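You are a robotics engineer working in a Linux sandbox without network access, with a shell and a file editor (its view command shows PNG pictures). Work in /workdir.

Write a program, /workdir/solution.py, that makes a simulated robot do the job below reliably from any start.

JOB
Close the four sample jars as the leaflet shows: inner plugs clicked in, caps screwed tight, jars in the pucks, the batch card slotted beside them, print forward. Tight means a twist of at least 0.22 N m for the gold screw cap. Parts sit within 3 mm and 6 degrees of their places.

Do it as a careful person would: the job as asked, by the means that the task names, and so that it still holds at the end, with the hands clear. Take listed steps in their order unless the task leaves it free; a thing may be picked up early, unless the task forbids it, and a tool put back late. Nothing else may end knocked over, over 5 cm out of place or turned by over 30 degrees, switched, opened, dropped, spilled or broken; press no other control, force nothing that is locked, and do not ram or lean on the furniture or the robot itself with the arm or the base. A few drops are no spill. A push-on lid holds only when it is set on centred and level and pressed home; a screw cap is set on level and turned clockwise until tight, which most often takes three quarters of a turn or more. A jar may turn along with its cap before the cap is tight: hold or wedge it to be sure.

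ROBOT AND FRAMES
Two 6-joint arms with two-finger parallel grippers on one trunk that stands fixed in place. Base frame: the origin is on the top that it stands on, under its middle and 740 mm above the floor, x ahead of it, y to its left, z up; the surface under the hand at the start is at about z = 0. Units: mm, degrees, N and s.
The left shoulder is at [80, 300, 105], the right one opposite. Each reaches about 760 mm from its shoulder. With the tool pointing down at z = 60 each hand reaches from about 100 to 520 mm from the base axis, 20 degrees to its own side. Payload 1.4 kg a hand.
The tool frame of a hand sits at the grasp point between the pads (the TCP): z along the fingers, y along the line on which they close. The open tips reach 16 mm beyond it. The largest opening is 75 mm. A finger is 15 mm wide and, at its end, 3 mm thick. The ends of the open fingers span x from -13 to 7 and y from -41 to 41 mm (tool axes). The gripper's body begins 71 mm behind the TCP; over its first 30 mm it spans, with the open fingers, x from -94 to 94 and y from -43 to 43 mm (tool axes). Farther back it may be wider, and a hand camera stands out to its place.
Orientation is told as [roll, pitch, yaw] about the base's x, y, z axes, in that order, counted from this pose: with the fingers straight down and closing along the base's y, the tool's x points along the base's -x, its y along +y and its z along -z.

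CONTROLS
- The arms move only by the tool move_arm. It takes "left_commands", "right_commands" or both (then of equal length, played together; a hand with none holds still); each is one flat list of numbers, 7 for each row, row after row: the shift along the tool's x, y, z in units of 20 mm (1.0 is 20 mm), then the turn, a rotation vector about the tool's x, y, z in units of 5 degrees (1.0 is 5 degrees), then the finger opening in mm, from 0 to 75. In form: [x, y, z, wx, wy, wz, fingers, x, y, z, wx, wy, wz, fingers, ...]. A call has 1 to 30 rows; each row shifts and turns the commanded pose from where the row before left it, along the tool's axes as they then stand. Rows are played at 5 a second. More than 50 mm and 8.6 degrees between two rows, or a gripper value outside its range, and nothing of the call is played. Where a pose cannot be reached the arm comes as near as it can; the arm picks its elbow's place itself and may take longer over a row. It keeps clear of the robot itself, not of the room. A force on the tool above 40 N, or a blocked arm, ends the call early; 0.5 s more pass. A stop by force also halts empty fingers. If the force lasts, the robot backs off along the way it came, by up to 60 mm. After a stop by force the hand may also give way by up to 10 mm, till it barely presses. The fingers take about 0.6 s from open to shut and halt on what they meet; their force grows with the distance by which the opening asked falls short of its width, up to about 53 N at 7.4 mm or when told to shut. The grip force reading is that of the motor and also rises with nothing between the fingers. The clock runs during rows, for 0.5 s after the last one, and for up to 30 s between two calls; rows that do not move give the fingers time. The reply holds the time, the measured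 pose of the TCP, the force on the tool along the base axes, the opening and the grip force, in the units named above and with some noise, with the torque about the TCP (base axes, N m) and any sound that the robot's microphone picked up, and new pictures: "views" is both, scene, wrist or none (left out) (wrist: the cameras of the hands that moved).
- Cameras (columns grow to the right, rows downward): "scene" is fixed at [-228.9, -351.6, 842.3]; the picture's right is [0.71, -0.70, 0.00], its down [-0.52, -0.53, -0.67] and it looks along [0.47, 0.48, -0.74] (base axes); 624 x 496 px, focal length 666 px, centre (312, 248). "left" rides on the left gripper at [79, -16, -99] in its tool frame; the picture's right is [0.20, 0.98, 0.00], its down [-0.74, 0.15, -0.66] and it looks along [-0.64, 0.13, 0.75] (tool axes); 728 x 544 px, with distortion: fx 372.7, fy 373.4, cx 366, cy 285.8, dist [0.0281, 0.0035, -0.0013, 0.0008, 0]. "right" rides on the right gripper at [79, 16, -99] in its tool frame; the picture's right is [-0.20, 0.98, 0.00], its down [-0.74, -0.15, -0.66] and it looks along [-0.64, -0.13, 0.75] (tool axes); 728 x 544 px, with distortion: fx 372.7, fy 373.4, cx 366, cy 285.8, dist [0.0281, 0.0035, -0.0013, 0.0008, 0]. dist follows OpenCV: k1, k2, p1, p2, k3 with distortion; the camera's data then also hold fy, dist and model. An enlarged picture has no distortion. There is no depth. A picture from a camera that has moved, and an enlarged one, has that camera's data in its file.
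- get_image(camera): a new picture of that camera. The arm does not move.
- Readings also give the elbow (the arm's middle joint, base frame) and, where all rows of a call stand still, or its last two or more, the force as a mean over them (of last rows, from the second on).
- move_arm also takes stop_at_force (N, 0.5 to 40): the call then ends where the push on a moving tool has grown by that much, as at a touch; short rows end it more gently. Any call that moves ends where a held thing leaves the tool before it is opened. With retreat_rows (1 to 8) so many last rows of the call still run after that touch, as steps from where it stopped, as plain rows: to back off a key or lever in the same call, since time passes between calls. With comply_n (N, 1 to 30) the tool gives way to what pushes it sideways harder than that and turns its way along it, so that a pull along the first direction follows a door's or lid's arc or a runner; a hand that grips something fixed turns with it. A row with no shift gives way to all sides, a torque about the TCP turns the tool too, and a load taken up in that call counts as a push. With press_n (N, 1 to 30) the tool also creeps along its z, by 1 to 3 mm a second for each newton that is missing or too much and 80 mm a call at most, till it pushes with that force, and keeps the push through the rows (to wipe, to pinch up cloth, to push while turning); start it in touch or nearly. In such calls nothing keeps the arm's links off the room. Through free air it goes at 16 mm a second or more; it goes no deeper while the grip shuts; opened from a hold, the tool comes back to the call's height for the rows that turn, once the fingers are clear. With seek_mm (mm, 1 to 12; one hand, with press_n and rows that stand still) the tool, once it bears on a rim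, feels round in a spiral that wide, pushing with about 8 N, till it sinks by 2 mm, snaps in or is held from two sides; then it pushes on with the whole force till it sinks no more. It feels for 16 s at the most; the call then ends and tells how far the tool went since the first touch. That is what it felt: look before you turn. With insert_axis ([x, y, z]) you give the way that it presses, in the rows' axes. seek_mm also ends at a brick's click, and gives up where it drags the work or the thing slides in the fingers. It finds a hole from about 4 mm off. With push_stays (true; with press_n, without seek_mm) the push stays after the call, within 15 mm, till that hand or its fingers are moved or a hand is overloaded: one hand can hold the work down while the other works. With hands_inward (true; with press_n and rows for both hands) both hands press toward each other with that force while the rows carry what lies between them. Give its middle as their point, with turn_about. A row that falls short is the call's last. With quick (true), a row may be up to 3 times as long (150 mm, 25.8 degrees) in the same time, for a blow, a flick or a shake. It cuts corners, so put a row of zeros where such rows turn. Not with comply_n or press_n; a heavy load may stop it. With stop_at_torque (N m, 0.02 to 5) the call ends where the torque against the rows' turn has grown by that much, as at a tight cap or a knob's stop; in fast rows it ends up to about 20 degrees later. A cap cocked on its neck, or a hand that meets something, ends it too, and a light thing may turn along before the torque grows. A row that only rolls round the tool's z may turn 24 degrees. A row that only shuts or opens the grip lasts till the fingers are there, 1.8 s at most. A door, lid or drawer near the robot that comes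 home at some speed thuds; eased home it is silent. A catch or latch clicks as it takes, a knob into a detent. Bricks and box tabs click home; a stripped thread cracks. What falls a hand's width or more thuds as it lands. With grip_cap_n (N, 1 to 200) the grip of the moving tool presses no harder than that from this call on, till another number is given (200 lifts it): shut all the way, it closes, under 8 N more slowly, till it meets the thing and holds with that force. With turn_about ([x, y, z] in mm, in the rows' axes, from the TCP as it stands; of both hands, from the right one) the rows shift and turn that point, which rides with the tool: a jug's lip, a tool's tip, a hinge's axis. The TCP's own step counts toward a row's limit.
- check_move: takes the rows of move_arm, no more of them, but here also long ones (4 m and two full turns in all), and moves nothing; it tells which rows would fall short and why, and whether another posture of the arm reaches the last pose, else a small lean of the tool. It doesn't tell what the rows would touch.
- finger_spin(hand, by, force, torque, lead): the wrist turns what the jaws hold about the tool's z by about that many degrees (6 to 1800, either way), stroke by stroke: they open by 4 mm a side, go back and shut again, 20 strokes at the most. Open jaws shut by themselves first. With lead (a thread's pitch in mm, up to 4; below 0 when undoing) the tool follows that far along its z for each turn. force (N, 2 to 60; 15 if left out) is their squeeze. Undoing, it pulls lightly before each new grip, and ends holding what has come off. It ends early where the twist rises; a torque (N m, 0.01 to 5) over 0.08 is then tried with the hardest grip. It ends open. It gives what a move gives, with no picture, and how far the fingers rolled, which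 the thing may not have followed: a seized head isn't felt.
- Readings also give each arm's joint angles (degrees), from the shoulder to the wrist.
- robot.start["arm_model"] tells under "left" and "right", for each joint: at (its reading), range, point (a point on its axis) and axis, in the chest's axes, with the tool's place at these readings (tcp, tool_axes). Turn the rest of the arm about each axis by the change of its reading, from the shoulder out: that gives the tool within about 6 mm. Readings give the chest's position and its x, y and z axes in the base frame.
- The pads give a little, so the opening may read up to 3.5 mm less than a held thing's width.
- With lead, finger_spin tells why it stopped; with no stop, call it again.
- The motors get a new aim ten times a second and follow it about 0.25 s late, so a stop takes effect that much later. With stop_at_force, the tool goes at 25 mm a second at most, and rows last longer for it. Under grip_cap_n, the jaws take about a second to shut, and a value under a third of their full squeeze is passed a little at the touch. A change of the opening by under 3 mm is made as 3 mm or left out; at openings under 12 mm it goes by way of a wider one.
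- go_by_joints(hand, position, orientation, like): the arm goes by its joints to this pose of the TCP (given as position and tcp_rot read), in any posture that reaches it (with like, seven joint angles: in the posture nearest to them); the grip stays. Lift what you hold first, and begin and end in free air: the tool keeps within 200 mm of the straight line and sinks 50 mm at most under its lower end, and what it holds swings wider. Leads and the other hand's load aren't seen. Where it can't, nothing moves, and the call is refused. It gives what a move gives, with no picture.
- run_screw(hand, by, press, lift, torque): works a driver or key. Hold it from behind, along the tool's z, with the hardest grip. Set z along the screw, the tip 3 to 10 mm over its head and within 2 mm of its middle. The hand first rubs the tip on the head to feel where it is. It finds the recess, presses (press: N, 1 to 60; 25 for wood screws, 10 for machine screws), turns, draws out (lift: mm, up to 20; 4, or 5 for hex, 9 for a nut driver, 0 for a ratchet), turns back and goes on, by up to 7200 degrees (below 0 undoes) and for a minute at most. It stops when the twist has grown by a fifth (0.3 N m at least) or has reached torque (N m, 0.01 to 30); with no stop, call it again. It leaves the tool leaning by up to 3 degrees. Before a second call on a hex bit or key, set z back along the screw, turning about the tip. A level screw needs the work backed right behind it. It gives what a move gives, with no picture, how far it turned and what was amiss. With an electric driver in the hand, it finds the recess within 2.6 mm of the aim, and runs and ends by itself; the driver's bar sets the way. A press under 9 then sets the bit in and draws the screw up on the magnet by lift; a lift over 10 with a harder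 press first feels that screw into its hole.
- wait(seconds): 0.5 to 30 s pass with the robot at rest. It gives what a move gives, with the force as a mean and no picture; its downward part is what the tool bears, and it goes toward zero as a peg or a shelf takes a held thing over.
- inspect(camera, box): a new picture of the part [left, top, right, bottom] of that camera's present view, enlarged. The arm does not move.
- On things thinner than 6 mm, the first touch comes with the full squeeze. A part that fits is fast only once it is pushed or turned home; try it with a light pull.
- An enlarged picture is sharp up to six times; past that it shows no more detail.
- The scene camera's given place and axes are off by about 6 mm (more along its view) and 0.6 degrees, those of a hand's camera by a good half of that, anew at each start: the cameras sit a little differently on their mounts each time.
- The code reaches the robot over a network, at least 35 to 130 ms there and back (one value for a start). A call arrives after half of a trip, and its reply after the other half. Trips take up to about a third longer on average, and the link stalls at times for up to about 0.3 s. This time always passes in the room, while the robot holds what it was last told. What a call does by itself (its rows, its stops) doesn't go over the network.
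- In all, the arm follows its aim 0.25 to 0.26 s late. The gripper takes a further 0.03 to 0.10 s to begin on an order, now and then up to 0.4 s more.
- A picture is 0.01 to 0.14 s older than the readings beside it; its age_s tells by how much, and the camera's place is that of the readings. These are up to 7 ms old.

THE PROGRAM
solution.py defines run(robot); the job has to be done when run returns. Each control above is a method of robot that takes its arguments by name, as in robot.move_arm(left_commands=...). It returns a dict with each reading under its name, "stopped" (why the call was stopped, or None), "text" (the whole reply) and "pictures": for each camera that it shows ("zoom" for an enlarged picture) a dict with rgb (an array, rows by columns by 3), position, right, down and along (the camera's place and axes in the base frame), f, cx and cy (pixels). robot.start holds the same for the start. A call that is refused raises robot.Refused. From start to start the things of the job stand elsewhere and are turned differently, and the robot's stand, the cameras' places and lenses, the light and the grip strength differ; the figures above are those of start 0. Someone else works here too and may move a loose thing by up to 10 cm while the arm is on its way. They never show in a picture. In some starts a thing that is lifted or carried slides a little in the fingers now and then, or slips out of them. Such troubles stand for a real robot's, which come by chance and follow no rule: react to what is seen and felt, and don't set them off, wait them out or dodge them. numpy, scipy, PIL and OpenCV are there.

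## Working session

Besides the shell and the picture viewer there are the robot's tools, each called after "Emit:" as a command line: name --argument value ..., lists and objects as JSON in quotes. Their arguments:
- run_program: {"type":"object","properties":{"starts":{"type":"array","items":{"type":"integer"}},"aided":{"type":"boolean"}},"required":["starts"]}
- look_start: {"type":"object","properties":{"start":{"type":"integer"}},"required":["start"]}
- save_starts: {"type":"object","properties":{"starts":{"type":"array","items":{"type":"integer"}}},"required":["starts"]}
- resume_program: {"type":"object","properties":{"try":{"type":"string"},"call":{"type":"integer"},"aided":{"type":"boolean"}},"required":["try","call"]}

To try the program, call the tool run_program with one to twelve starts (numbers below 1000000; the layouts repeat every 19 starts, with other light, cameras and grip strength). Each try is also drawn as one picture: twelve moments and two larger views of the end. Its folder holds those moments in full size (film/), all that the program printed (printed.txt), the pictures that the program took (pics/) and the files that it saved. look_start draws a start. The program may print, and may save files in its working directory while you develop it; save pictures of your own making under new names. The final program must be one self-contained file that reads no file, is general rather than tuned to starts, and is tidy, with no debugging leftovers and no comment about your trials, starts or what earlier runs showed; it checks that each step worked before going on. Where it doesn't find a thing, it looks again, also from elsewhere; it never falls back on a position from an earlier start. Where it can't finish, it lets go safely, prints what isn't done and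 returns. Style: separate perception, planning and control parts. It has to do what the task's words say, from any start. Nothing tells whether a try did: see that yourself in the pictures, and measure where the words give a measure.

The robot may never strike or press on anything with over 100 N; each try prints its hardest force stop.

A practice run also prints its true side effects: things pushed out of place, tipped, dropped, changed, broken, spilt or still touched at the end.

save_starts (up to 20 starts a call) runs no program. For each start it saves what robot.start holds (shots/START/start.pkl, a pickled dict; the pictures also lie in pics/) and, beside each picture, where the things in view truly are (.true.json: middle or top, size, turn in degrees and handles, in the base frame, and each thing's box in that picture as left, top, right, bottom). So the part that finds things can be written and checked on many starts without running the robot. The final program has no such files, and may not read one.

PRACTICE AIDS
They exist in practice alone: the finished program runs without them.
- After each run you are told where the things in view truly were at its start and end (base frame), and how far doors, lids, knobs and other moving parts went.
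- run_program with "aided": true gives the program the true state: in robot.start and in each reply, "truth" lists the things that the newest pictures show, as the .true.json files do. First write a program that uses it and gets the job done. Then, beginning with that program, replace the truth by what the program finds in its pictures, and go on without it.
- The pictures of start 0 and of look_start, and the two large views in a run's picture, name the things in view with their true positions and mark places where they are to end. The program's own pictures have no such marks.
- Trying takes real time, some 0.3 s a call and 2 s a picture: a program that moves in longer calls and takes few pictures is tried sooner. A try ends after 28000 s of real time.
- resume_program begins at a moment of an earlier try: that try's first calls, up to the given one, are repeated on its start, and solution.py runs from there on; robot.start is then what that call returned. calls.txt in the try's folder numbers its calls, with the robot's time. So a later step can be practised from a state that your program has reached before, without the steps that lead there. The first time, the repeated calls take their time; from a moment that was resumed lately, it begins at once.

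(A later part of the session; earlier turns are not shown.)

```bash
cd /workdir && cat build.sh && wc -l src/* && ls runs | tail -20
```

```text
#!/bin/sh
# usage: sh build.sh [extra files appended for experiments]
cd /workdir && cat src/*.py "$@" > solution.py && python3 -c "import ast;ast.parse(open('solution.py').read())" && wc -l solution.py
  184 src/10_geometry.py
  188 src/20_vision.py
  363 src/30_parts.py
  128 src/40_calibration.py
  129 src/50_scene.py
  254 src/60_planning.py
  180 src/70_arm.py
  282 src/80_hands.py
  248 src/90_job.py
 1956 total
012_start14
013_start0
013_start10
014_start2
015_start2
016_start14
017_start14
018_start14
019_start14
020_start14
021_start0
022_start0
023_start14
024_start2
024_start8
025_start7
026_start16
026_start21
026_start6
026_start8
```

```bash
cd /workdir && cat src/10_geometry.py src/30_parts.py src/60_planning.py
```

```text
import contextlib
import copy
import itertools
import math
from dataclasses import dataclass, field

import cv2
import numpy as np
from scipy.ndimage import gaussian_filter1d, map_coordinates, maximum_filter
from scipy.spatial.transform import Rotation

# =============================================================================
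# Geometry (mm and degrees; a pose is a 4 x 4 matrix, a twist is shift + turn)
# =============================================================================

UP = np.array([0.0, 0.0, 1.0])
FINGERS_DOWN = np.diag([-1.0, 1.0, -1.0])


def turn(vector):
    """Rotation matrix of a rotation vector."""
    return cv2.Rodrigues(np.radians(np.asarray(vector, float)))[0]


def turn_vector(matrix):
    return np.degrees(Rotation.from_matrix(matrix).as_rotvec())


def pose(position=(0, 0, 0), rotation=None):
    result = np.eye(4)
    result[:3, 3] = position
    if rotation is not None:
        result[:3, :3] = rotation
    return result


def inverse(a):
    return pose(-a[:3, :3].T @ a[:3, 3], a[:3, :3].T)


def apply(a, points):
    return np.asarray(points, float) @ a[:3, :3].T + a[:3, 3]


def shifted(a, shift):
    return pose(a[:3, 3] + shift, a[:3, :3])


def raised(a, height):
    return shifted(a, height * UP)


def twist_pose(twist):
    return pose(twist[:3], turn(twist[3:]))


def twist_between(a, b):
    """The twist, in the axes of pose a, that leads to pose b."""
    step = inverse(a) @ b
    return np.r_[step[:3, 3], turn_vector(step[:3, :3])]


def distance_and_angle(a, b):
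    twist = twist_between(a, b)
    return np.linalg.norm(twist[:3]), np.linalg.norm(twist[3:])


def twist_transfer(a):
    """Matrix that rewrites a small twist of frame a as one of its parent frame."""
    rotation = a[:3, :3]
    result = np.zeros((6, 6))
    result[:3, :3] = result[3:, 3:] = rotation
    result[:3, 3:] = np.radians(np.cross(a[:3, 3], rotation.T).T)
    return result


def turned_about(a, point, vector):
    """Pose a, turned about a point; the point and the rotation vector are in the parent frame."""
    rotation = turn(vector)
    return pose(point + rotation @ (a[:3, 3] - point), rotation @ a[:3, :3])


def hand_rotation(heading, lean):
    """Fingers down, hand turned to a heading, fingertips swung forward by the lean."""
    return turn([0, 0, heading]) @ turn([0, -lean, 0]) @ FINGERS_DOWN


def bearing(vector):
    return math.degrees(math.atan2(vector[1], vector[0]))


def direction(angle):
    return np.array([math.cos(math.radians(angle)), math.sin(math.radians(angle)), 0.0])


def wrapped(angle):
    return (angle + 180.0) % 360.0 - 180.0


def tilt_of(a):
    return math.degrees(math.acos(np.clip(a[2, 2], -1, 1)))


def levelled(a, height):
    """Pose a set upright, with its origin at a height."""
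    return pose([a[0, 3], a[1, 3], height], turn([0, 0, bearing(a[:3, 0])]))


def gap(a, b):
    """Horizontal distance between two points."""
    return math.hypot(a[0] - b[0], a[1] - b[1])


def distance_to_segment(points, first, last):
    share = np.clip((points - first) @ (last - first) / ((last - first) @ (last - first)), 0, 1)
    return np.linalg.norm(points - first - share[:, None] * (last - first), axis=1).min()


def spread(*deviations):
    """Covariance with these standard deviations."""
    return np.diag(np.square(np.array(deviations, float)))


class Kinematics:
    """Forward and inverse kinematics of one arm, from the robot's own description."""

    JOINTS = [0, 1, 3, 4, 5, 6]

    def __init__(self, start, side):
        model = start["arm_model"][side]
        chest = pose(start["chest position"], np.array(start["chest axes"]).T)
        self.zero = np.array(model["at"])[self.JOINTS]
        self.limits = np.array(model["range"])[self.JOINTS]
        self.points = apply(chest, np.array(model["point"])[self.JOINTS])
        axes = np.array(model["axis"])[self.JOINTS] @ chest[:3, :3].T
        self.axes = axes / np.linalg.norm(axes, axis=1)[:, None]
        tool_axes = Rotation.from_matrix(np.array(model["tool_axes"]).T).as_matrix()
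        self.tool = chest @ pose(model["tcp"], tool_axes)
        self.base = self.points[0] * [1, 1, 0]
        self._measure_links()

    def _measure_links(self):
        """Link geometry in a reference posture: arm pointing ahead, wrist not swung aside."""
        self.reference = self.zero.copy()
        self.reference[0] -= (bearing(self.axes[1]) - 90.0) / self.axes[0, 2]
        self.reference[4] = self.limits[4].mean()
        tool, points, axes = self.chain(self.reference)
        centre = points[5] + axes[5] * ((points[4] - points[5]) @ axes[5])
        self.wrist_in_tool = apply(inverse(tool), centre)
        self.wrist_axes = np.array([axes[4], axes[1], np.cross(axes[4], axes[1])]).T
        self.roll_sign = np.sign(axes[5] @ self.wrist_axes[:, 2])
        self.reference_rotation = tool[:3, :3]
        plane = [complex(p[2], p[0] - self.base[0]) for p in (*points[1:4], centre)]
        self.shoulder, self.links = plane[0], np.diff(plane)

    def chain(self, angles):
        """The tool's pose, and a point on and the direction of each joint's axis."""
        moved, points, axes = np.eye(4), [], []
        for point, axis, change in zip(self.points, self.axes, angles - self.zero):
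            points.append(apply(moved, point))
            axes.append(moved[:3, :3] @ axis)
            moved = moved @ turned_about(np.eye(4), point, axis * change)
        return moved @ self.tool, np.array(points), np.array(axes)

    def solve(self, tool, zero_errors=0.0):
        """Joint angles for a tool pose (elbow up), and how many degrees they keep from their limits."""
        centre = apply(tool, self.wrist_in_tool) - self.base
        swing = bearing(centre)
        wrist = self.wrist_axes.T @ turn([0, 0, -swing]) @ tool[:3, :3] @ self.reference_rotation.T @ self.wrist_axes
        pitch = math.atan2(wrist[0, 2], wrist[2, 2])
        aside = math.asin(np.clip(-wrist[1, 2], -1, 1))
        roll = math.atan2(wrist[1, 0], wrist[1, 1])
        reach = complex(centre[2], math.hypot(centre[0], centre[1])) - self.shoulder - self.links[2] * np.exp(1j * pitch)
        upper, fore = abs(self.links[0]), abs(self.links[1])
        cosine = (abs(reach) ** 2 - upper ** 2 - fore ** 2) / (2 * upper * fore)
        bend = math.acos(np.clip(cosine, -1, 1))
        upper_angle = np.angle(reach) - math.atan2(fore * math.sin(bend), upper + fore * math.cos(bend))
        first = upper_angle - np.angle(self.links[0])
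        second = upper_angle + bend - np.angle(self.links[1])
        changes = np.degrees([0, first, second - first, pitch - second, aside, roll * self.roll_sign])
        changes[0] = swing * self.axes[0, 2]
        angles = wrapped(self.reference + changes - zero_errors)
        margin = min((angles - self.limits[:, 0]).min(), (self.limits[:, 1] - angles).min(), math.degrees(bend) - 18.0)
        return angles, margin if abs(cosine) <= 1 else -90.0


# ----------------------------------------------------------------- the parts
# A part's frame has its origin in the middle of its underside, z up.

JAR_RADIUS, JAR_HEIGHT = 27.0, 41.0
PLUG_RADIUS, PLUG_HEIGHT, PLUG_FLOOR = 22.3, 7.0, 1.2
CAP_RADIUS, CAP_HEIGHT = 28.0, 21.0
PEDESTAL_HEIGHT = 20.0
CARD_WIDTH, CARD_HEIGHT, CARD_FOOT = 60.0, 70.0, 12.0
STAND_HEIGHT = 28.0

# The rack's frame: on the table under the middle of the four pucks, x away from its front.
PUCK_PITCH, PUCK_TOP, PUCK_FLOOR = 84.0, 41.0, 30.0
PUCKS = [np.array([0.0, (1.5 - k) * PUCK_PITCH, 0.0]) for k in range(4)]
SLOT, SLOT_TOP, SLOT_HALF = np.array([0.0, -212.0, 0.0]), 27.5, (7.5, 36.0)
PLATE_TOP, RACK_HALF_WIDTH, RACK_ENDS = 6.0, 46.0, (-272.0, 200.0)
STACK_TOP = 80.0

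FINGER_TIP = 16.0


def jar_outline(eye):
    """The glass hardly shows, so this is the outline of the cream in it."""
    top = Outline.circle([0, 0, 31.2], 19.0)
    shoulder = Outline.circle([0, 0, 23.4], 22.35).clear_of(eye, [(0, 0, 19.5, 24, 31.2)])
    return Outline.joined([top, shoulder.facing(eye, -0.3), Outline.circle([0, 0, 9.4], 22.3, -1).facing(eye, 0.35)])


def plug_outline(eye):
    return Outline.joined([Outline.circle([0, 0, PLUG_HEIGHT], PLUG_RADIUS).facing(eye, -1, -0.1),
                           Outline.circle([0, 0, 5.7], PLUG_RADIUS).facing(eye, 0.1),
                           Outline.circle([0, 0, PLUG_HEIGHT], 17.4, 1, 56),
                           Outline.circle([0, 0, PLUG_HEIGHT], 4.2, -1, 16)])


def cap_outline(eye):
    return Outline.joined([Outline.circle([0, 0, CAP_HEIGHT], 24.55),
                           Outline.circle([0, 0, 20.3], 27.6).facing(eye, -1, 0.0),
                           Outline.circle([0, 0, 16.0], 27.75).facing(eye, 0.35)])


def card_outline(eye, lowest=24.0):
    """Top and side edges of the card's face (x is its normal), down to a height."""
    toward, half = (1.0 if eye[0] > 0 else -1.0), CARD_WIDTH / 2
    edges = [Outline.line([-toward, -half + 1, CARD_HEIGHT], [-toward, half - 1, CARD_HEIGHT], UP, spacing=1.5)]
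    for side in (-1, 1):
        face = -toward if eye[1] * side > half else toward
        edges.append(Outline.line([face, side * half, lowest], [face, side * half, CARD_HEIGHT - 1], [0, side, 0], spacing=1.5))
    if lowest < 2:
        edges.append(Outline.line([toward, -half + 1, 0], [toward, half - 1, 0], -UP, spacing=1.5))
    return Outline.joined(edges)


def rack_outline(eye, cylinders=()):
    edges = []
    for puck in PUCKS:
        edges += [Outline.circle(puck + PUCK_TOP * UP, 36.4), Outline.circle(puck + PUCK_TOP * UP, 29.55, count=48),
                  Outline.circle(puck + 39.0 * UP, 27.45)]
    for axis, side in ((0, -1), (0, 1), (1, -1)):
        outward, along = side * np.eye(3)[axis], np.eye(3)[1 - axis] * (SLOT_HALF[1 - axis] - 2)
        middle = SLOT + outward * SLOT_HALF[axis]
        middle[2] = PLATE_TOP if (eye - middle) @ outward > 0 else SLOT_TOP
        edges.append(Outline.line(middle - along, middle + along, outward, 1))
    return Outline.joined(edges).clear_of(eye, cylinders)


def fingers_outline(opening):
    """The fingers as their own hand's camera sees them, in the tool's frame."""
    edges = []
    for side in (-1, 1):
        def corner(x, thickness, z):
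            return np.array([x, side * (opening / 2 + 0.55 + thickness), z])
        slope = [corner(-9.0, 0, 15), corner(-19.55, 0, 3), corner(-35.3, 0, -20)]
        back = [corner(4.65, 2.85, 14), corner(5.55, 6.85, -12.2), corner(6.35, 15.5, -35)]
        edges += [Outline.line(a, b, [-1, 0, 1], 1, 1.7) for a, b in zip(slope, slope[1:])]
        edges += [Outline.line(a, b, [0, side, 0], 1, 1.7) for a, b in zip(back, back[1:])]
        edges.append(Outline.line(corner(4.6, 0.4, FINGER_TIP), corner(4.6, 1.2, FINGER_TIP), UP, 1, 0.2))
    return Outline.joined(edges)


def hand_mask(view, tool_in_camera, opening):
    """The pixels that the hand covers in its own camera's picture, with a small margin."""
    sections = [(FINGER_TIP, 5, -8, 3.5), (-12, 6, -31, 7.5), (-42, 8, -52, 23), (-72, 8, -60, 30)]
    solids = [[(x, y, z) for x in (-60, 12) for y in np.arange(-70, 71, 20) for z in (-62, -80)]]
    for side in (-1, 1):
        for pair in zip(sections, sections[1:]):
            solids.append([(x, side * (opening / 2 + y), z) for z, back, front, thickness in pair
                           for x, y in ((back, 0), (back, thickness), (front, 0))])
    mask = np.zeros(view.hidden.shape, np.uint8)
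    for solid in solids:
        corners = view.pixels(apply(tool_in_camera, solid))
        cv2.fillConvexPoly(mask, cv2.convexHull(corners.round().astype(np.int32)), 1)
    return cv2.dilate(mask, np.ones((9, 9), np.uint8)) > 0


# ------------------------------------------------------------ finding things

WORK_AREA = (30.0, 680.0, -560.0, 760.0)
RACK_AREA = (240.0, 600.0, -420.0, 660.0)


def brightness(colours):
    return np.mean(colours, -1)


def warmth(colours):
    """How much redder than blue, on a log scale, so that a colour cast only shifts it."""
    return np.log((colours[..., 0] + 8.0) / (colours[..., 2] + 8.0))


class TopView:
    """A picture laid onto a level plane; rows run along x, columns along y."""

    def __init__(self, view, height, area, cell=1.5):
        self.cell = cell
        self.points = np.stack(np.meshgrid(np.arange(area[0], area[1], cell), np.arange(area[2], area[3], cell),
                                           [height], indexing="ij"), -1)[:, :, 0]
        pixels = view.project(self.points).astype(np.float32)
        self.shown = view.shows(pixels)
        self.colour = cv2.GaussianBlur(cv2.remap(view.image, pixels, None, cv2.INTER_LINEAR), (0, 0), 0.6)

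    def ring_response(self, rings):
        """How well each cell suits as the centre of these (radius, step) brightness edges."""
        grey = brightness(self.colour)
        slopes = np.stack([cv2.Sobel(grey, cv2.CV_32F, 0, 1), cv2.Sobel(grey, cv2.CV_32F, 1, 0)]) / 8
        slopes *= cv2.erode(self.shown.astype(np.uint8), np.ones((5, 5), np.uint8)) / (np.hypot(*slopes) + 3.0)
        half = int(max(radius for radius, _ in rings) / self.cell) + 4
        offsets = np.mgrid[-half:half + 1, -half:half + 1] * self.cell
        distance = np.hypot(*offsets) + 1e-6
        kernel = sum(step * np.exp(-0.5 * ((distance - radius) / 1.3) ** 2) for radius, step in rings)
        kernel /= np.abs(kernel).sum()
        return sum(cv2.filter2D(s, -1, kernel * o / distance, borderType=cv2.BORDER_CONSTANT)
                   for s, o in zip(slopes, offsets))

    def peaks(self, response, least, most):
        found = np.argwhere((response == maximum_filter(response, round(20 / self.cell))) & (response > least))
        found = sorted(map(tuple, found), key=lambda cell: -response[cell])
        return [self.points[cell] for cell in found[:most]]


def ring_colours(view, part, radii, height):
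    rings = [Outline.circle(height * UP, radius, count=32).points for radius in radii]
    return view.colours(apply(part, np.concatenate(rings)))


def looks_like_jar(view, part, table):
    cream = ring_colours(view, part, (6, 11, 16), 31.5)
    if len(cream) < 30:
        return False
    light = brightness(cream)
    return (0.1 < np.median(warmth(cream)) - warmth(table) < 0.6 and np.median(light) > 1.15 * brightness(table)
            and np.percentile(light, 10) > 0.7 * np.median(light))


def looks_like_plug(view, part, table):
    flange = ring_colours(view, part, (19.8,), PLUG_HEIGHT)
    return (len(flange) >= 10 and abs(np.median(warmth(flange)) - warmth(table) - 0.1) < 0.3
            and np.percentile(brightness(flange), 20) > 1.15 * brightness(table))


def looks_like_cap(view, part, table):
    top = ring_colours(view, part, (10, 16, 21), 18.0)
    wall = Outline.circle([0, 0, 0], CAP_RADIUS).facing(apply(inverse(part), view.pose[:3, 3]), 0.4).points
    side = view.colours(apply(part, np.concatenate([wall + z * UP for z in (5, 8, 11)])))
    return any(len(gold) >= 15 and np.median(warmth(gold)) - warmth(table) > 0.45 for gold in (top, side))
< truncated lines 351-511 >
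...anBlur((yellow[pixels[..., 1], pixels[..., 0]] & top.shown).astype(np.float32), (0, 0), 4.0)

    def grid(ys, zs):
        return np.array([[0, y, z] for y in ys for z in zs], float)
    face = grid(np.linspace(-27.5, 27.5, 9), np.linspace(44, 67, 5))
    beside = np.r_[grid((-34, 34), np.linspace(26, 68, 7)), grid(np.linspace(-28, 28, 9), (76,))]
    stand = grid(np.linspace(-32, 32, 9), (0, 8))
    shifts = np.array([[x, y, 0] for x in range(-24, 25, 3) for y in range(-24, 25, 3)], float)

    def share(mask, points):
        pixels = view.project(points)
        shown = view.shows(pixels)
        index = np.clip(pixels, 0, view.size - 1).round().astype(int)
        return (mask[index[..., 1], index[..., 0]] & shown).sum(-1) / np.maximum(shown.sum(-1), 0.6 * shown.shape[-1])

    candidates = []
    for point in top.peaks(patch, 0.15, 10):
        places = shifts + [point[0], point[1], CARD_FOOT]
        for yaw in range(-90, 90, 6):
            at = [places[:, None] + points @ turn([0, 0, yaw]).T for points in (face, beside, stand)]
            score = share(yellow, at[0]) - share(yellow, at[1]) + share(black, at[2])
            candidates.append((score.max(), pose(places[score.argmax()], turn([0, 0, yaw]))))
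    score, guess = max(candidates, key=lambda c: c[0], default=(0, None))
    if score < 1.15:
        return []
    fitter = EdgeFitter(view, card_outline)
    fit = fitter.refine(inverse(view.pose) @ guess, spread(4, 4, 0.5, 0.3, 0.5, 8), reaches=(7.0, 5.0, 4.0, 3.0, 2.0, 1.5))
    if not fit.good(0.8, 60) or not sighting_quality(view, fit):
        return []
    found = levelled(view.pose @ fit.in_camera, CARD_FOOT)
    eye = apply(inverse(found), view.pose[:3, 3])
    if abs(eye[0]) < 0.25 * np.linalg.norm(eye):
        return []
    printed = share(~yellow & ~view.hidden, apply(found, grid(range(-16, 17, 2), (26, 28, 30)))) > 0.3
    if printed != (eye[0] < 0):
        found = found @ pose(rotation=turn([0, 0, 180]))
    return [Thing(CARD, found, sighting_quality(view, fit))]


# =============================================================================
# Planning: where a hand can be, how it gets there, and which hand does what
# =============================================================================

WIDEST = 75.0
TRAVEL_HEIGHT = 125.0       # of an empty hand
CARRY_HEIGHT = 55.0         # of a carried part's underside
HOVER = 6.0                 # between a part and what it is about to meet
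LEAST_MARGIN = 3.0          # degrees that the joints keep from their limits
TIP_CORNERS = np.array([[6.0, 0.0, 17.0], [-10.0, 0.0, 17.0]])
BODY_BEGINS = -55.0         # along the tool's z
LEANS = (12, 5, 19, 26, -2, 33, -10, -20, -30, 40)

# Bearing toward the other arm, distance from the arm's foot, height, further turn of the hand, lean.
LOOKOUTS = [(20, 250, 230, 0, 22), (55, 250, 230, 0, 22), (80, 200, 170, 0, 8), (45, 190, 150, 0, 1),
            (0, 190, 150, 70, 1), (-30, 190, 150, 70, 1), (-35, 220, 190, 0, 11), (-15, 250, 230, 0, 22)]
RESTING = (-45, 200, 170, 0, 10)


def lookout_pose(arm, lookout, aside=0.0):
    inward = -np.sign(arm.foot[1])
    angle, distance, height, further, lean = lookout
    return pose(arm.foot + distance * direction(inward * (angle + aside)) + height * UP,
                hand_rotation(inward * (angle + aside + further), lean))


def viewpoint(arm, target, standoff, further=0.0, least_lean=0.0):
    """A reachable pose from which the fingers point at a target, which their camera then sees freely."""
    heading = bearing(target - arm.foot) + further
    for lean in np.arange(least_lean, 70.0, 2.0):
        rotation = hand_rotation(heading, lean)
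        tool = pose(target - standoff * rotation[:, 2], rotation)
        tool = raised(tool, max(0.0, TRAVEL_HEIGHT - tool[2, 3]))
        if arm.margin(tool) > 2 * LEAST_MARGIN:
            return tool
    return None


def rack_viewpoints(arm, scene):
    """Poses from which to search for the rack, the likeliest first."""
    tools = []
    if scene.rack is not None:
        pucks = sorted(apply(scene.rack, PUCKS), key=lambda puck: gap(puck, arm.foot))
        tools += [viewpoint(arm, puck, standoff, least_lean=20.0) for standoff in (210, 160) for puck in pucks[:2]]
    tools += [lookout_pose(arm, lookout, aside) for aside in (0, -15, 15) for lookout in LOOKOUTS[:2]]
    return [tool for tool in tools if tool is not None]


def leaned_into_reach(arm, tool, axis=None, pivot=None):
    """The pose with the fingertips swung outward by as little as brings it into reach, and that angle."""
    across = np.cross(direction(bearing(tool[:3, 3] - arm.foot)), UP)
    axis = across if axis is None else axis * np.sign(axis @ across)
    for angle in np.arange(0.0, 40.0, 1.5):
        leaned = turned_about(tool, tool[:3, 3] if pivot is None else pivot, angle * axis)
        if arm.margin(leaned) > LEAST_MARGIN:
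            return leaned, angle
    return tool, math.inf


def hand_points(opening):
    """Points on the outside of the fingers, the gripper's body and its camera, in the tool's frame."""
    fingers = []
    for z in np.linspace(FINGER_TIP, BODY_BEGINS, 9):
        front = np.interp(-z, [-FINGER_TIP, -BODY_BEGINS], [-11.0, -93.0])
        thickness = np.interp(-z, [-FINGER_TIP, 12.0, -BODY_BEGINS], [3.5, 9.0, 29.0])
        fingers += itertools.product((7.0, front / 2, front), (-opening / 2 - thickness, opening / 2 + thickness), [z])
        fingers += itertools.product([front], (-opening / 2, opening / 2), [z])
    body = itertools.product(np.linspace(-93.0, 10.0, 5), (-43, -21, 0, 21, 43), [BODY_BEGINS])
    camera = itertools.product((76, 104), (-30, 0, 30), (-86, -120))
    return np.array([*fingers, *body, *camera])


def underside_points(kind):
    if kind is CARD:
        return np.array([[0.0, y, 0.0] for y in range(-30, 31, 10)])
    return Outline.circle([0, 0, 0], kind.radius, count=12).points


def clearance(points, cylinders):
    """The least distance of points from upright cylinders (x, y, radius, top)."""
    beside = np.linalg.norm(points[:, None, :2] - cylinders[:, :2], axis=2) - cylinders[:, 2]
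    return np.maximum(beside, points[:, None, 2] - cylinders[:, 3]).min(initial=math.inf)


def room_from_own_arm(arm, tool, points):
    """Roughly how far the hand keeps from its own foot and upper arm; the robot has the last word on this."""
    reading, joints, _ = arm.kinematics.chain(arm.calibration.posture_for(tool)[0])
    placed = apply(reading, points)
    return min(distance_to_segment(placed, arm.foot, joints[0]) - 60.0,
               distance_to_segment(placed, joints[1], joints[2]) - 48.0)


def room_for(arm, tool, points, obstacles):
    """How far the hand keeps from obstacles, the trunk and the other arm, and its body from the table."""
    placed = apply(tool, points)
    columns = [[0.0, 0.0, 60.0, math.inf], [arm.foot[0], -arm.foot[1], 140.0, math.inf]]
    return min(clearance(placed, np.r_[obstacles, columns]), placed[points[:, 2] <= BODY_BEGINS, 2].min() - 3.0)


def route(arm, scene, goal):
    """Poses that lead straight up, across by the joints at a height that clears everything, and down."""
    points, lowest = hand_points(WIDEST), TRAVEL_HEIGHT
    if arm.load:
        points = np.r_[points, apply(arm.load.in_tool, underside_points(arm.load.kind))]
        lowest = CARRY_HEIGHT - (goal[:3, :3] @ arm.load.in_tool[:3, 3])[2]
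    ends, obstacles = (arm.tool, goal), scene.obstacles()

    def lifted(tool, height):
        return leaned_into_reach(arm, raised(tool, height - tool[2, 3]))[0] if height > tool[2, 3] + 1 else tool
    for height in np.arange(lowest, lowest + 91.0, 15.0):
        first, last = (arm.kinematics.solve(lifted(end, height))[0] for end in ends)
        count = max(1, math.ceil(np.abs((last - first) / [3.5, 3.5, 4.5, 7, 7, 7]).max()))
        across = [arm.kinematics.chain(angles)[0] for angles in np.linspace(first, last, count + 1)]
        across = [raised(tool, max(0.0, height - tool[2, 3])) for tool in across]
        if all(clearance(apply(tool, points), obstacles) > 11.0 for tool in across):
            break
    up, down = ([lifted(end, z) for z in np.arange(end[2, 3] + 25.0, height - 10.0, 25.0)] for end in ends)
    return up + [leaned_into_reach(arm, tool)[0] for tool in across] + down[::-1] + [goal]


def grip_in_part(kind, lean):
    """The tool's pose in the frame of an upright part, with the part's axis through the pads."""
    rotation = hand_rotation(0.0, lean)
    lowest = min((rotation @ corner)[2] for corner in TIP_CORNERS)
    return pose([-(rotation @ [-1.0, 0, 12.0])[0], 0.0, kind.tips_at - lowest], rotation)


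def spun(part, angle):
    """A part turned anticlockwise about its own axis."""
    return part @ pose(rotation=turn([0, 0, angle]))


@dataclass
class Stance:
    """A hand at a part: the part's pose, turned to suit the hand, and the tool's pose in the part's frame."""
    merit: float
    part: np.ndarray
    grip: np.ndarray

    def tool(self, height=0.0, clockwise=0.0):
        return raised(spun(self.part, -clockwise), height) @ self.grip


def stances_at(arm, scene, part, grip, opening, hover, stroke=0.0, least_margin=LEAST_MARGIN):
    """The headings of a hand at a round part that leave reach and room for a clockwise stroke, the best first."""
    outward = bearing(part[:3, 3] - arm.foot) - bearing(part[:3, 0]) + stroke / 2
    if max(arm.margin(spun(part, outward + further) @ grip) for further in (-70, 0, 70)) < -20.0:
        return []
    stances, obstacles, points = [], scene.obstacles(but=part[:3, 3]), hand_points(opening)
    for further in range(-90, 91, 15):
        stance = Stance(0.0, spun(part, outward + further), grip)
        tools = [stance.tool(0.0, angle) for angle in np.linspace(0.0, stroke, 1 + math.ceil(stroke / 30.0))]
        margin = min(arm.margin(tool) for tool in [stance.tool(hover), *tools])
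        room = margin > least_margin and min(room_for(arm, tool, points, obstacles) for tool in tools)
        if room > 1.0:
            room = min(room, 10.0, *(room_from_own_arm(arm, tool, points) for tool in tools))
            stance.merit = room + 0.5 * min(margin, 8.0) - 0.03 * abs(further)
            stances += [stance] * bool(room > -20.0)
    return sorted(stances, key=lambda stance: -stance.merit)


def finger_hover(kind):
    """How far over its grip the open hand is clear of a part."""
    return kind.height - kind.tips_at + HOVER


@dataclass
class Transfer:
    """One hand taking a thing from where it stands to a place."""
    merit: float
    arm: object
    thing: Thing
    stance: Stance
    place: np.ndarray


def direct_transfers(arm, scene, things, place):
    """The ways in which one arm can take one of some round things to a place."""
    kind, transfers = things[0].kind, []
    for lean in LEANS:
        grip = grip_in_part(kind, lean)
        for target in stances_at(arm, scene, place, grip, kind.grip_opening, kind.entry + 2 * HOVER)[:1]:
            for thing in things:
                effort = 0.08 * abs(lean - LEANS[0]) + stretch(arm, thing.position, place[:3, 3]) / 3e4
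                for source in stances_at(arm, scene, thing.pose, grip, kind.grip_opening, finger_hover(kind))[:3]:
                    transfers.append(Transfer((source.merit + target.merit) / 2 - effort, arm, thing, source, place))
    return transfers


def best_first(transfers, most):
    return sorted(transfers, key=lambda transfer: -transfer.merit)[:most]


def free_spots(scene, kind, cost, but=None):
    """Places on the bare table in front of the rack with room all round, the cheapest first."""
    obstacles = scene.obstacles(but)
    spots = [np.array([x, y, 0.0]) for x in range(170, 400, 20) for y in range(-400, 620, 20)]
    spots = [spot for spot in spots if clearance(spot[None], obstacles) > kind.radius + 30.0
             and not scene.on_rack(spot, kind.radius + 15.0)]
    return [pose(spot) for spot in sorted(spots, key=cost)]


def stretch(arm, *points):
    """A measure of how far points lie from where an arm works with ease."""
    return sum((gap(point, arm.foot) - 250.0) ** 2 for point in points)


def round_transfers(arms, scene, kind, place):
    """Ways to get a thing of a kind to a place, the best first; last come those to a spot on the way there."""
    things = [thing for thing in scene.of_kind(kind) if scene.on_rack(thing.position)] or scene.of_kind(kind)
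    yield from best_first([way for arm in arms for way in direct_transfers(arm, scene, things, place)], 8)
    taker = min(arms, key=lambda arm: gap(place[:3, 3], arm.foot))
    for arm, thing in sorted(itertools.product(arms, things), key=lambda pair: gap(pair[0].foot, pair[1].position)):
        spots = free_spots(scene, kind, lambda spot: 2 * stretch(arm, spot) + stretch(taker, spot))
        for spot in spots[:24:6]:
            yield from best_first(direct_transfers(arm, scene, [thing], spot), 12)


def card_lean(arm, stance, height, about_underside=False):
    """The pose at a height over a stance at the card, leaning out of the card's plane as reach needs, and that lean."""
    pivot = raised(stance.part, height)[:3, 3] if about_underside else None
    return leaned_into_reach(arm, stance.tool(height), stance.part[:3, 1], pivot)


def card_path(arm, stance, heights, about_underside=False):
    return [card_lean(arm, stance, height, about_underside)[0] for height in heights]


def between_pads(card_in_tool):
    """The card's pose in the tool's frame once the pads have drawn it flat between them."""
    normal = card_in_tool[:3, 0]
    flat = turned_about(card_in_tool, np.zeros(3), np.degrees(np.cross(normal, [0, np.sign(normal[1]), 0])))
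    flat[1, 3] = 0.0
    return flat


def card_transfers(arms, scene, kind, slot):
    """The grips on the card's faces with which one hand reaches both its stand and the slot, the best first."""
    ways, card = [], scene.of_kind(kind)[0]
    around_card, around_slot = scene.obstacles(but=card.position), scene.obstacles(but=slot[:3, 3])
    for arm, heading, lean in itertools.product(arms, (90, -90), range(-20, 61, 10)):
        for along, higher in ((0, 0), (-12, 0), (12, 0), (0, 15)):
            grip = pose([0, along, higher], turn([0, 0, heading])) @ grip_in_part(CARD, lean)
            source, target = Stance(0.0, card.pose, grip), Stance(0.0, slot, grip)
            taken, pick_lean = card_lean(arm, source, 0.0)
            slot_lean = card_lean(arm, target, CARD.entry, True)[1] if pick_lean < 14.0 else math.inf
            if slot_lean < 8.0:
                room = min(room_for(arm, taken, hand_points(CARD.grip_opening), around_card),
                           room_for(arm, target.tool(), hand_points(16.0), around_slot))
                merit = min(room, 10.0) - pick_lean - 2 * slot_lean - 0.05 * (abs(lean - 10) + abs(along) + higher)
                ways += [Transfer(merit, arm, card, source, slot)] * bool(room > 2.0)
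    return best_first(ways, 8)
```

```bash
cd /workdir && sed -n 160,335p src/30_parts.py
```

```text
def looks_like_cap(view, part, table):
    top = ring_colours(view, part, (10, 16, 21), 18.0)
    wall = Outline.circle([0, 0, 0], CAP_RADIUS).facing(apply(inverse(part), view.pose[:3, 3]), 0.4).points
    side = view.colours(apply(part, np.concatenate([wall + z * UP for z in (5, 8, 11)])))
    return any(len(gold) >= 15 and np.median(warmth(gold)) - warmth(table) > 0.45 for gold in (top, side))


@dataclass(frozen=True)
class Kind:
    """What is known of a kind of part. Heights over the table are those of its underside."""
    name: str
    count: int
    radius: float
    height: float
    stands_at: float        # where it is laid out
    seat: float             # where it ends up in the rack
    entry: float            # how far over its seat it may first touch
    lowered_to: float       # the height over its seat that the hand aims at to set it down
    proud: float            # how far over its seat it may be then
    seen_within: tuple      # how far aside, how high and how tilted it may seem when seated
    grip_width: float
    grip_opening: float
    grip_force: float
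    tips_at: float          # height of the fingertips over its underside
    outline: object
    least_support: float
    looks_right: object = None
    rings: tuple = ()       # (radius, step) of the edges in its top face
    ring_height: float = 0.0


JAR = Kind("jar", 4, JAR_RADIUS, JAR_HEIGHT, stands_at=0.0,
           seat=PUCK_FLOOR, entry=12.0, lowered_to=-3.5, proud=5.0, seen_within=(4.0, 6.0, 6.0),
           grip_width=54.0, grip_opening=75.0, grip_force=30.0, tips_at=16.0,
           outline=jar_outline, least_support=0.65, looks_right=looks_like_jar,
           rings=((19.3, -1),), ring_height=31.2)
PLUG = Kind("plug", 4, PLUG_RADIUS, PLUG_HEIGHT, stands_at=PEDESTAL_HEIGHT,
            seat=66.5, entry=4.5, lowered_to=1.0, proud=6.0, seen_within=(2.5, 2.8, 3.0),
            grip_width=44.6, grip_opening=60.0, grip_force=15.0, tips_at=1.5,
            outline=plug_outline, least_support=0.8, looks_right=looks_like_plug,
            rings=((22.5, -1), (17.0, 0.6)), ring_height=PLUG_HEIGHT)
CAP = Kind("cap", 4, CAP_RADIUS, CAP_HEIGHT, stands_at=0.0,
           seat=57.5, entry=16.5, lowered_to=-1.5, proud=5.5, seen_within=(3.5, 6.0, 4.0),
           grip_width=56.0, grip_opening=72.0, grip_force=40.0, tips_at=5.0,
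           outline=cap_outline, least_support=0.6, looks_right=looks_like_cap,
           rings=((28.0, -1), (24.0, 0.5)), ring_height=CAP_HEIGHT)
CARD = Kind("card", 1, 31.0, CARD_HEIGHT, stands_at=CARD_FOOT,
            seat=12.0, entry=15.5, lowered_to=-2.0, proud=4.0, seen_within=(3.0, 3.0, 6.0),
            grip_width=2.0, grip_opening=44.0, grip_force=25.0, tips_at=27.0,
            outline=card_outline, least_support=0.8)
KINDS = (JAR, PLUG, CAP, CARD)


@dataclass(eq=False)
class Thing:
    """A loose part: its kind, where it stands, and how well it was seen there (0 to 1)."""
    kind: object
    pose: np.ndarray
    quality: float

    @property
    def position(self):
        return self.pose[:3, 3]


def table_colour(view):
    """The commonest colour of the work area, which is mostly bare table."""
    top = TopView(view, 0.0, WORK_AREA, 6.0)
    colours = top.colour[top.shown]
    if len(colours) < 20:
        return np.median(view.image.reshape(-1, 3), 0)
    features = np.c_[np.log(brightness(colours) + 8) / 0.25, warmth(colours) / 0.06]
    some = features[::max(1, len(features) // 150)]
    near = np.linalg.norm(features[:, None] - some, axis=2) < 1
    return np.median(colours[near[:, near.sum(0).argmax()]], 0)


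def distinct(things, apart=35.0):
    """Of things seen at one place, the best seen."""
    kept = []
    for thing in sorted(things, key=lambda t: -t.quality):
        if all(gap(thing.position, other.position) > apart for other in kept):
            kept.append(thing)
    return kept


def sighting_quality(view, fit):
    """Near things seen steeply from above are the best known; 0 for those too far off to trust."""
    way = view.pose[:3, 3] - (view.pose @ fit.in_camera)[:3, 3]
    distance = np.linalg.norm(way)
    return fit.support * (1 - distance / 1500) if distance < 520 and way[2] > 0.5 * distance else 0.0


def area_around(point, half):
    return (max(WORK_AREA[0], point[0] - half), min(WORK_AREA[1], point[0] + half),
            max(WORK_AREA[2], point[1] - half), min(WORK_AREA[3], point[1] + half))


def find_round_parts(view, kind, area, height, most=12):
    """All upright parts of a kind that stand at a height in an area of the picture."""
    table, things = table_colour(view), []
    top = TopView(view, height + kind.ring_height, area)
    for point in top.peaks(top.ring_response(kind.rings), 0.17, most):
        guess = inverse(view.pose) @ pose([point[0], point[1], height])
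        fit = EdgeFitter(view, kind.outline).refine(guess, spread(3, 3, 1.0, 0.4, 0.4, 0.01), reaches=(4.0, 3.0, 2.0, 1.5))
        found = view.pose @ fit.in_camera
        if fit.good(kind.least_support, 45) and sighting_quality(view, fit) and kind.looks_right(view, found, table):
            things.append(Thing(kind, levelled(found, height), sighting_quality(view, fit)))
    return distinct(things)


def rack_candidate(view, table):
    """The best place for four rings in a row with the black slot at their right end, and its score."""
    top = TopView(view, PUCK_TOP, RACK_AREA, 3.0)
    rings = top.ring_response(((37.0, -1), (28.0, 1)))
    black = top.shown & (brightness(TopView(view, SLOT_TOP - 6, RACK_AREA, 3.0).colour) < 0.45 * brightness(table))
    black = cv2.blur(black.astype(np.float32), (17, 3))
    candidates = []
    for yaw in np.arange(-30.0, 30.1, 1.5):
        def seen_from_middle(field_, place):
            dx, dy, _ = turn([0, 0, yaw]) @ place / top.cell
            return cv2.warpAffine(field_, np.float32([[1, 0, -dy], [0, 1, -dx]]), field_.shape[::-1])
        score = sum(seen_from_middle(rings, puck) for puck in PUCKS) + 0.25 * seen_from_middle(black, SLOT)
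        cell = np.unravel_index(score.argmax(), score.shape)
        candidates.append((score[cell], pose(top.points[cell] * [1, 1, 0], turn([0, 0, yaw]))))
    return max(candidates, key=lambda c: c[0])


def find_rack(view):
    """The rack in the picture of a camera whose tilt is known only to several degrees."""
    table, tilted, guesses = table_colour(view), copy.copy(view), []
    for tilt in itertools.product(np.arange(-7.5, 7.6, 2.5), repeat=2):
        if math.hypot(*tilt) < 8.0:
            tilted.pose = turned_about(view.pose, view.pose[:3, 3], [*tilt, 0])
            score, rack = rack_candidate(tilted, table)
            guesses.append((score, inverse(tilted.pose) @ rack))
    fitter = EdgeFitter(view, rack_outline)
    fits = [fitter.refine(guess, spread(8, 8, 15, 3, 3, 3), reaches=(7.0, 5.0, 5.0, 4.0, 3.0, 2.0, 2.0, 1.5))
            for _, guess in sorted(guesses, key=lambda g: -g[0])[:4]]
    best = max(fits, key=lambda fit: fit.count)
    tops = view.pixels(apply(best.in_camera, np.array(PUCKS) + PUCK_TOP * UP))
    block = view.pixels(apply(best.in_camera, [SLOT + [4.5, y, SLOT_TOP - 4] for y in range(-24, 25, 6)]))
    block = view.sample(block[view.shows(block)])
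    if len(block) >= 4:
        in_step = np.median(brightness(block)) < 0.6 * brightness(table)
    else:
        in_step = view.shows(tops, border=20).all()
    return best if in_step and best.good(0.72, 300) else None


def yellowness(colours, table):
    """Above 1 for the card's yellow, about 0 for the table and the other grey things."""
    return warmth(colours) - warmth(table)


def find_card(view, area):
    """The card in its stand: the upright rectangle that best covers a yellow patch.

    Its x axis points from the face that bears the white bar code label to the plain one.
    """
    table = table_colour(view)
    yellow = (yellowness(view.image, table) > 0.9) & (view.image[..., 1] > 0.7 * view.image[..., 0]) & ~view.hidden
    black = brightness(view.image) < 0.5 * brightness(table)
    top = TopView(view, CARD_FOOT + 48, area, 2.0)
    pixels = np.clip(view.project(top.points), 0, view.size - 1).astype(int)
    patch = cv2.GaussianBlur((yellow[pixels[..., 1], pixels[..., 0]] & top.shown).astype(np.float32), (0, 0), 4.0)

    def grid(ys, zs):
        return np.array([[0, y, z] for y in ys for z in zs], float)
    face = grid(np.linspace(-27.5, 27.5, 9), np.linspace(44, 67, 5))
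    beside = np.r_[grid((-34, 34), np.linspace(26, 68, 7)), grid(np.linspace(-28, 28, 9), (76,))]
    stand = grid(np.linspace(-32, 32, 9), (0, 8))
    shifts = np.array([[x, y, 0] for x in range(-24, 25, 3) for y in range(-24, 25, 3)], float)
```

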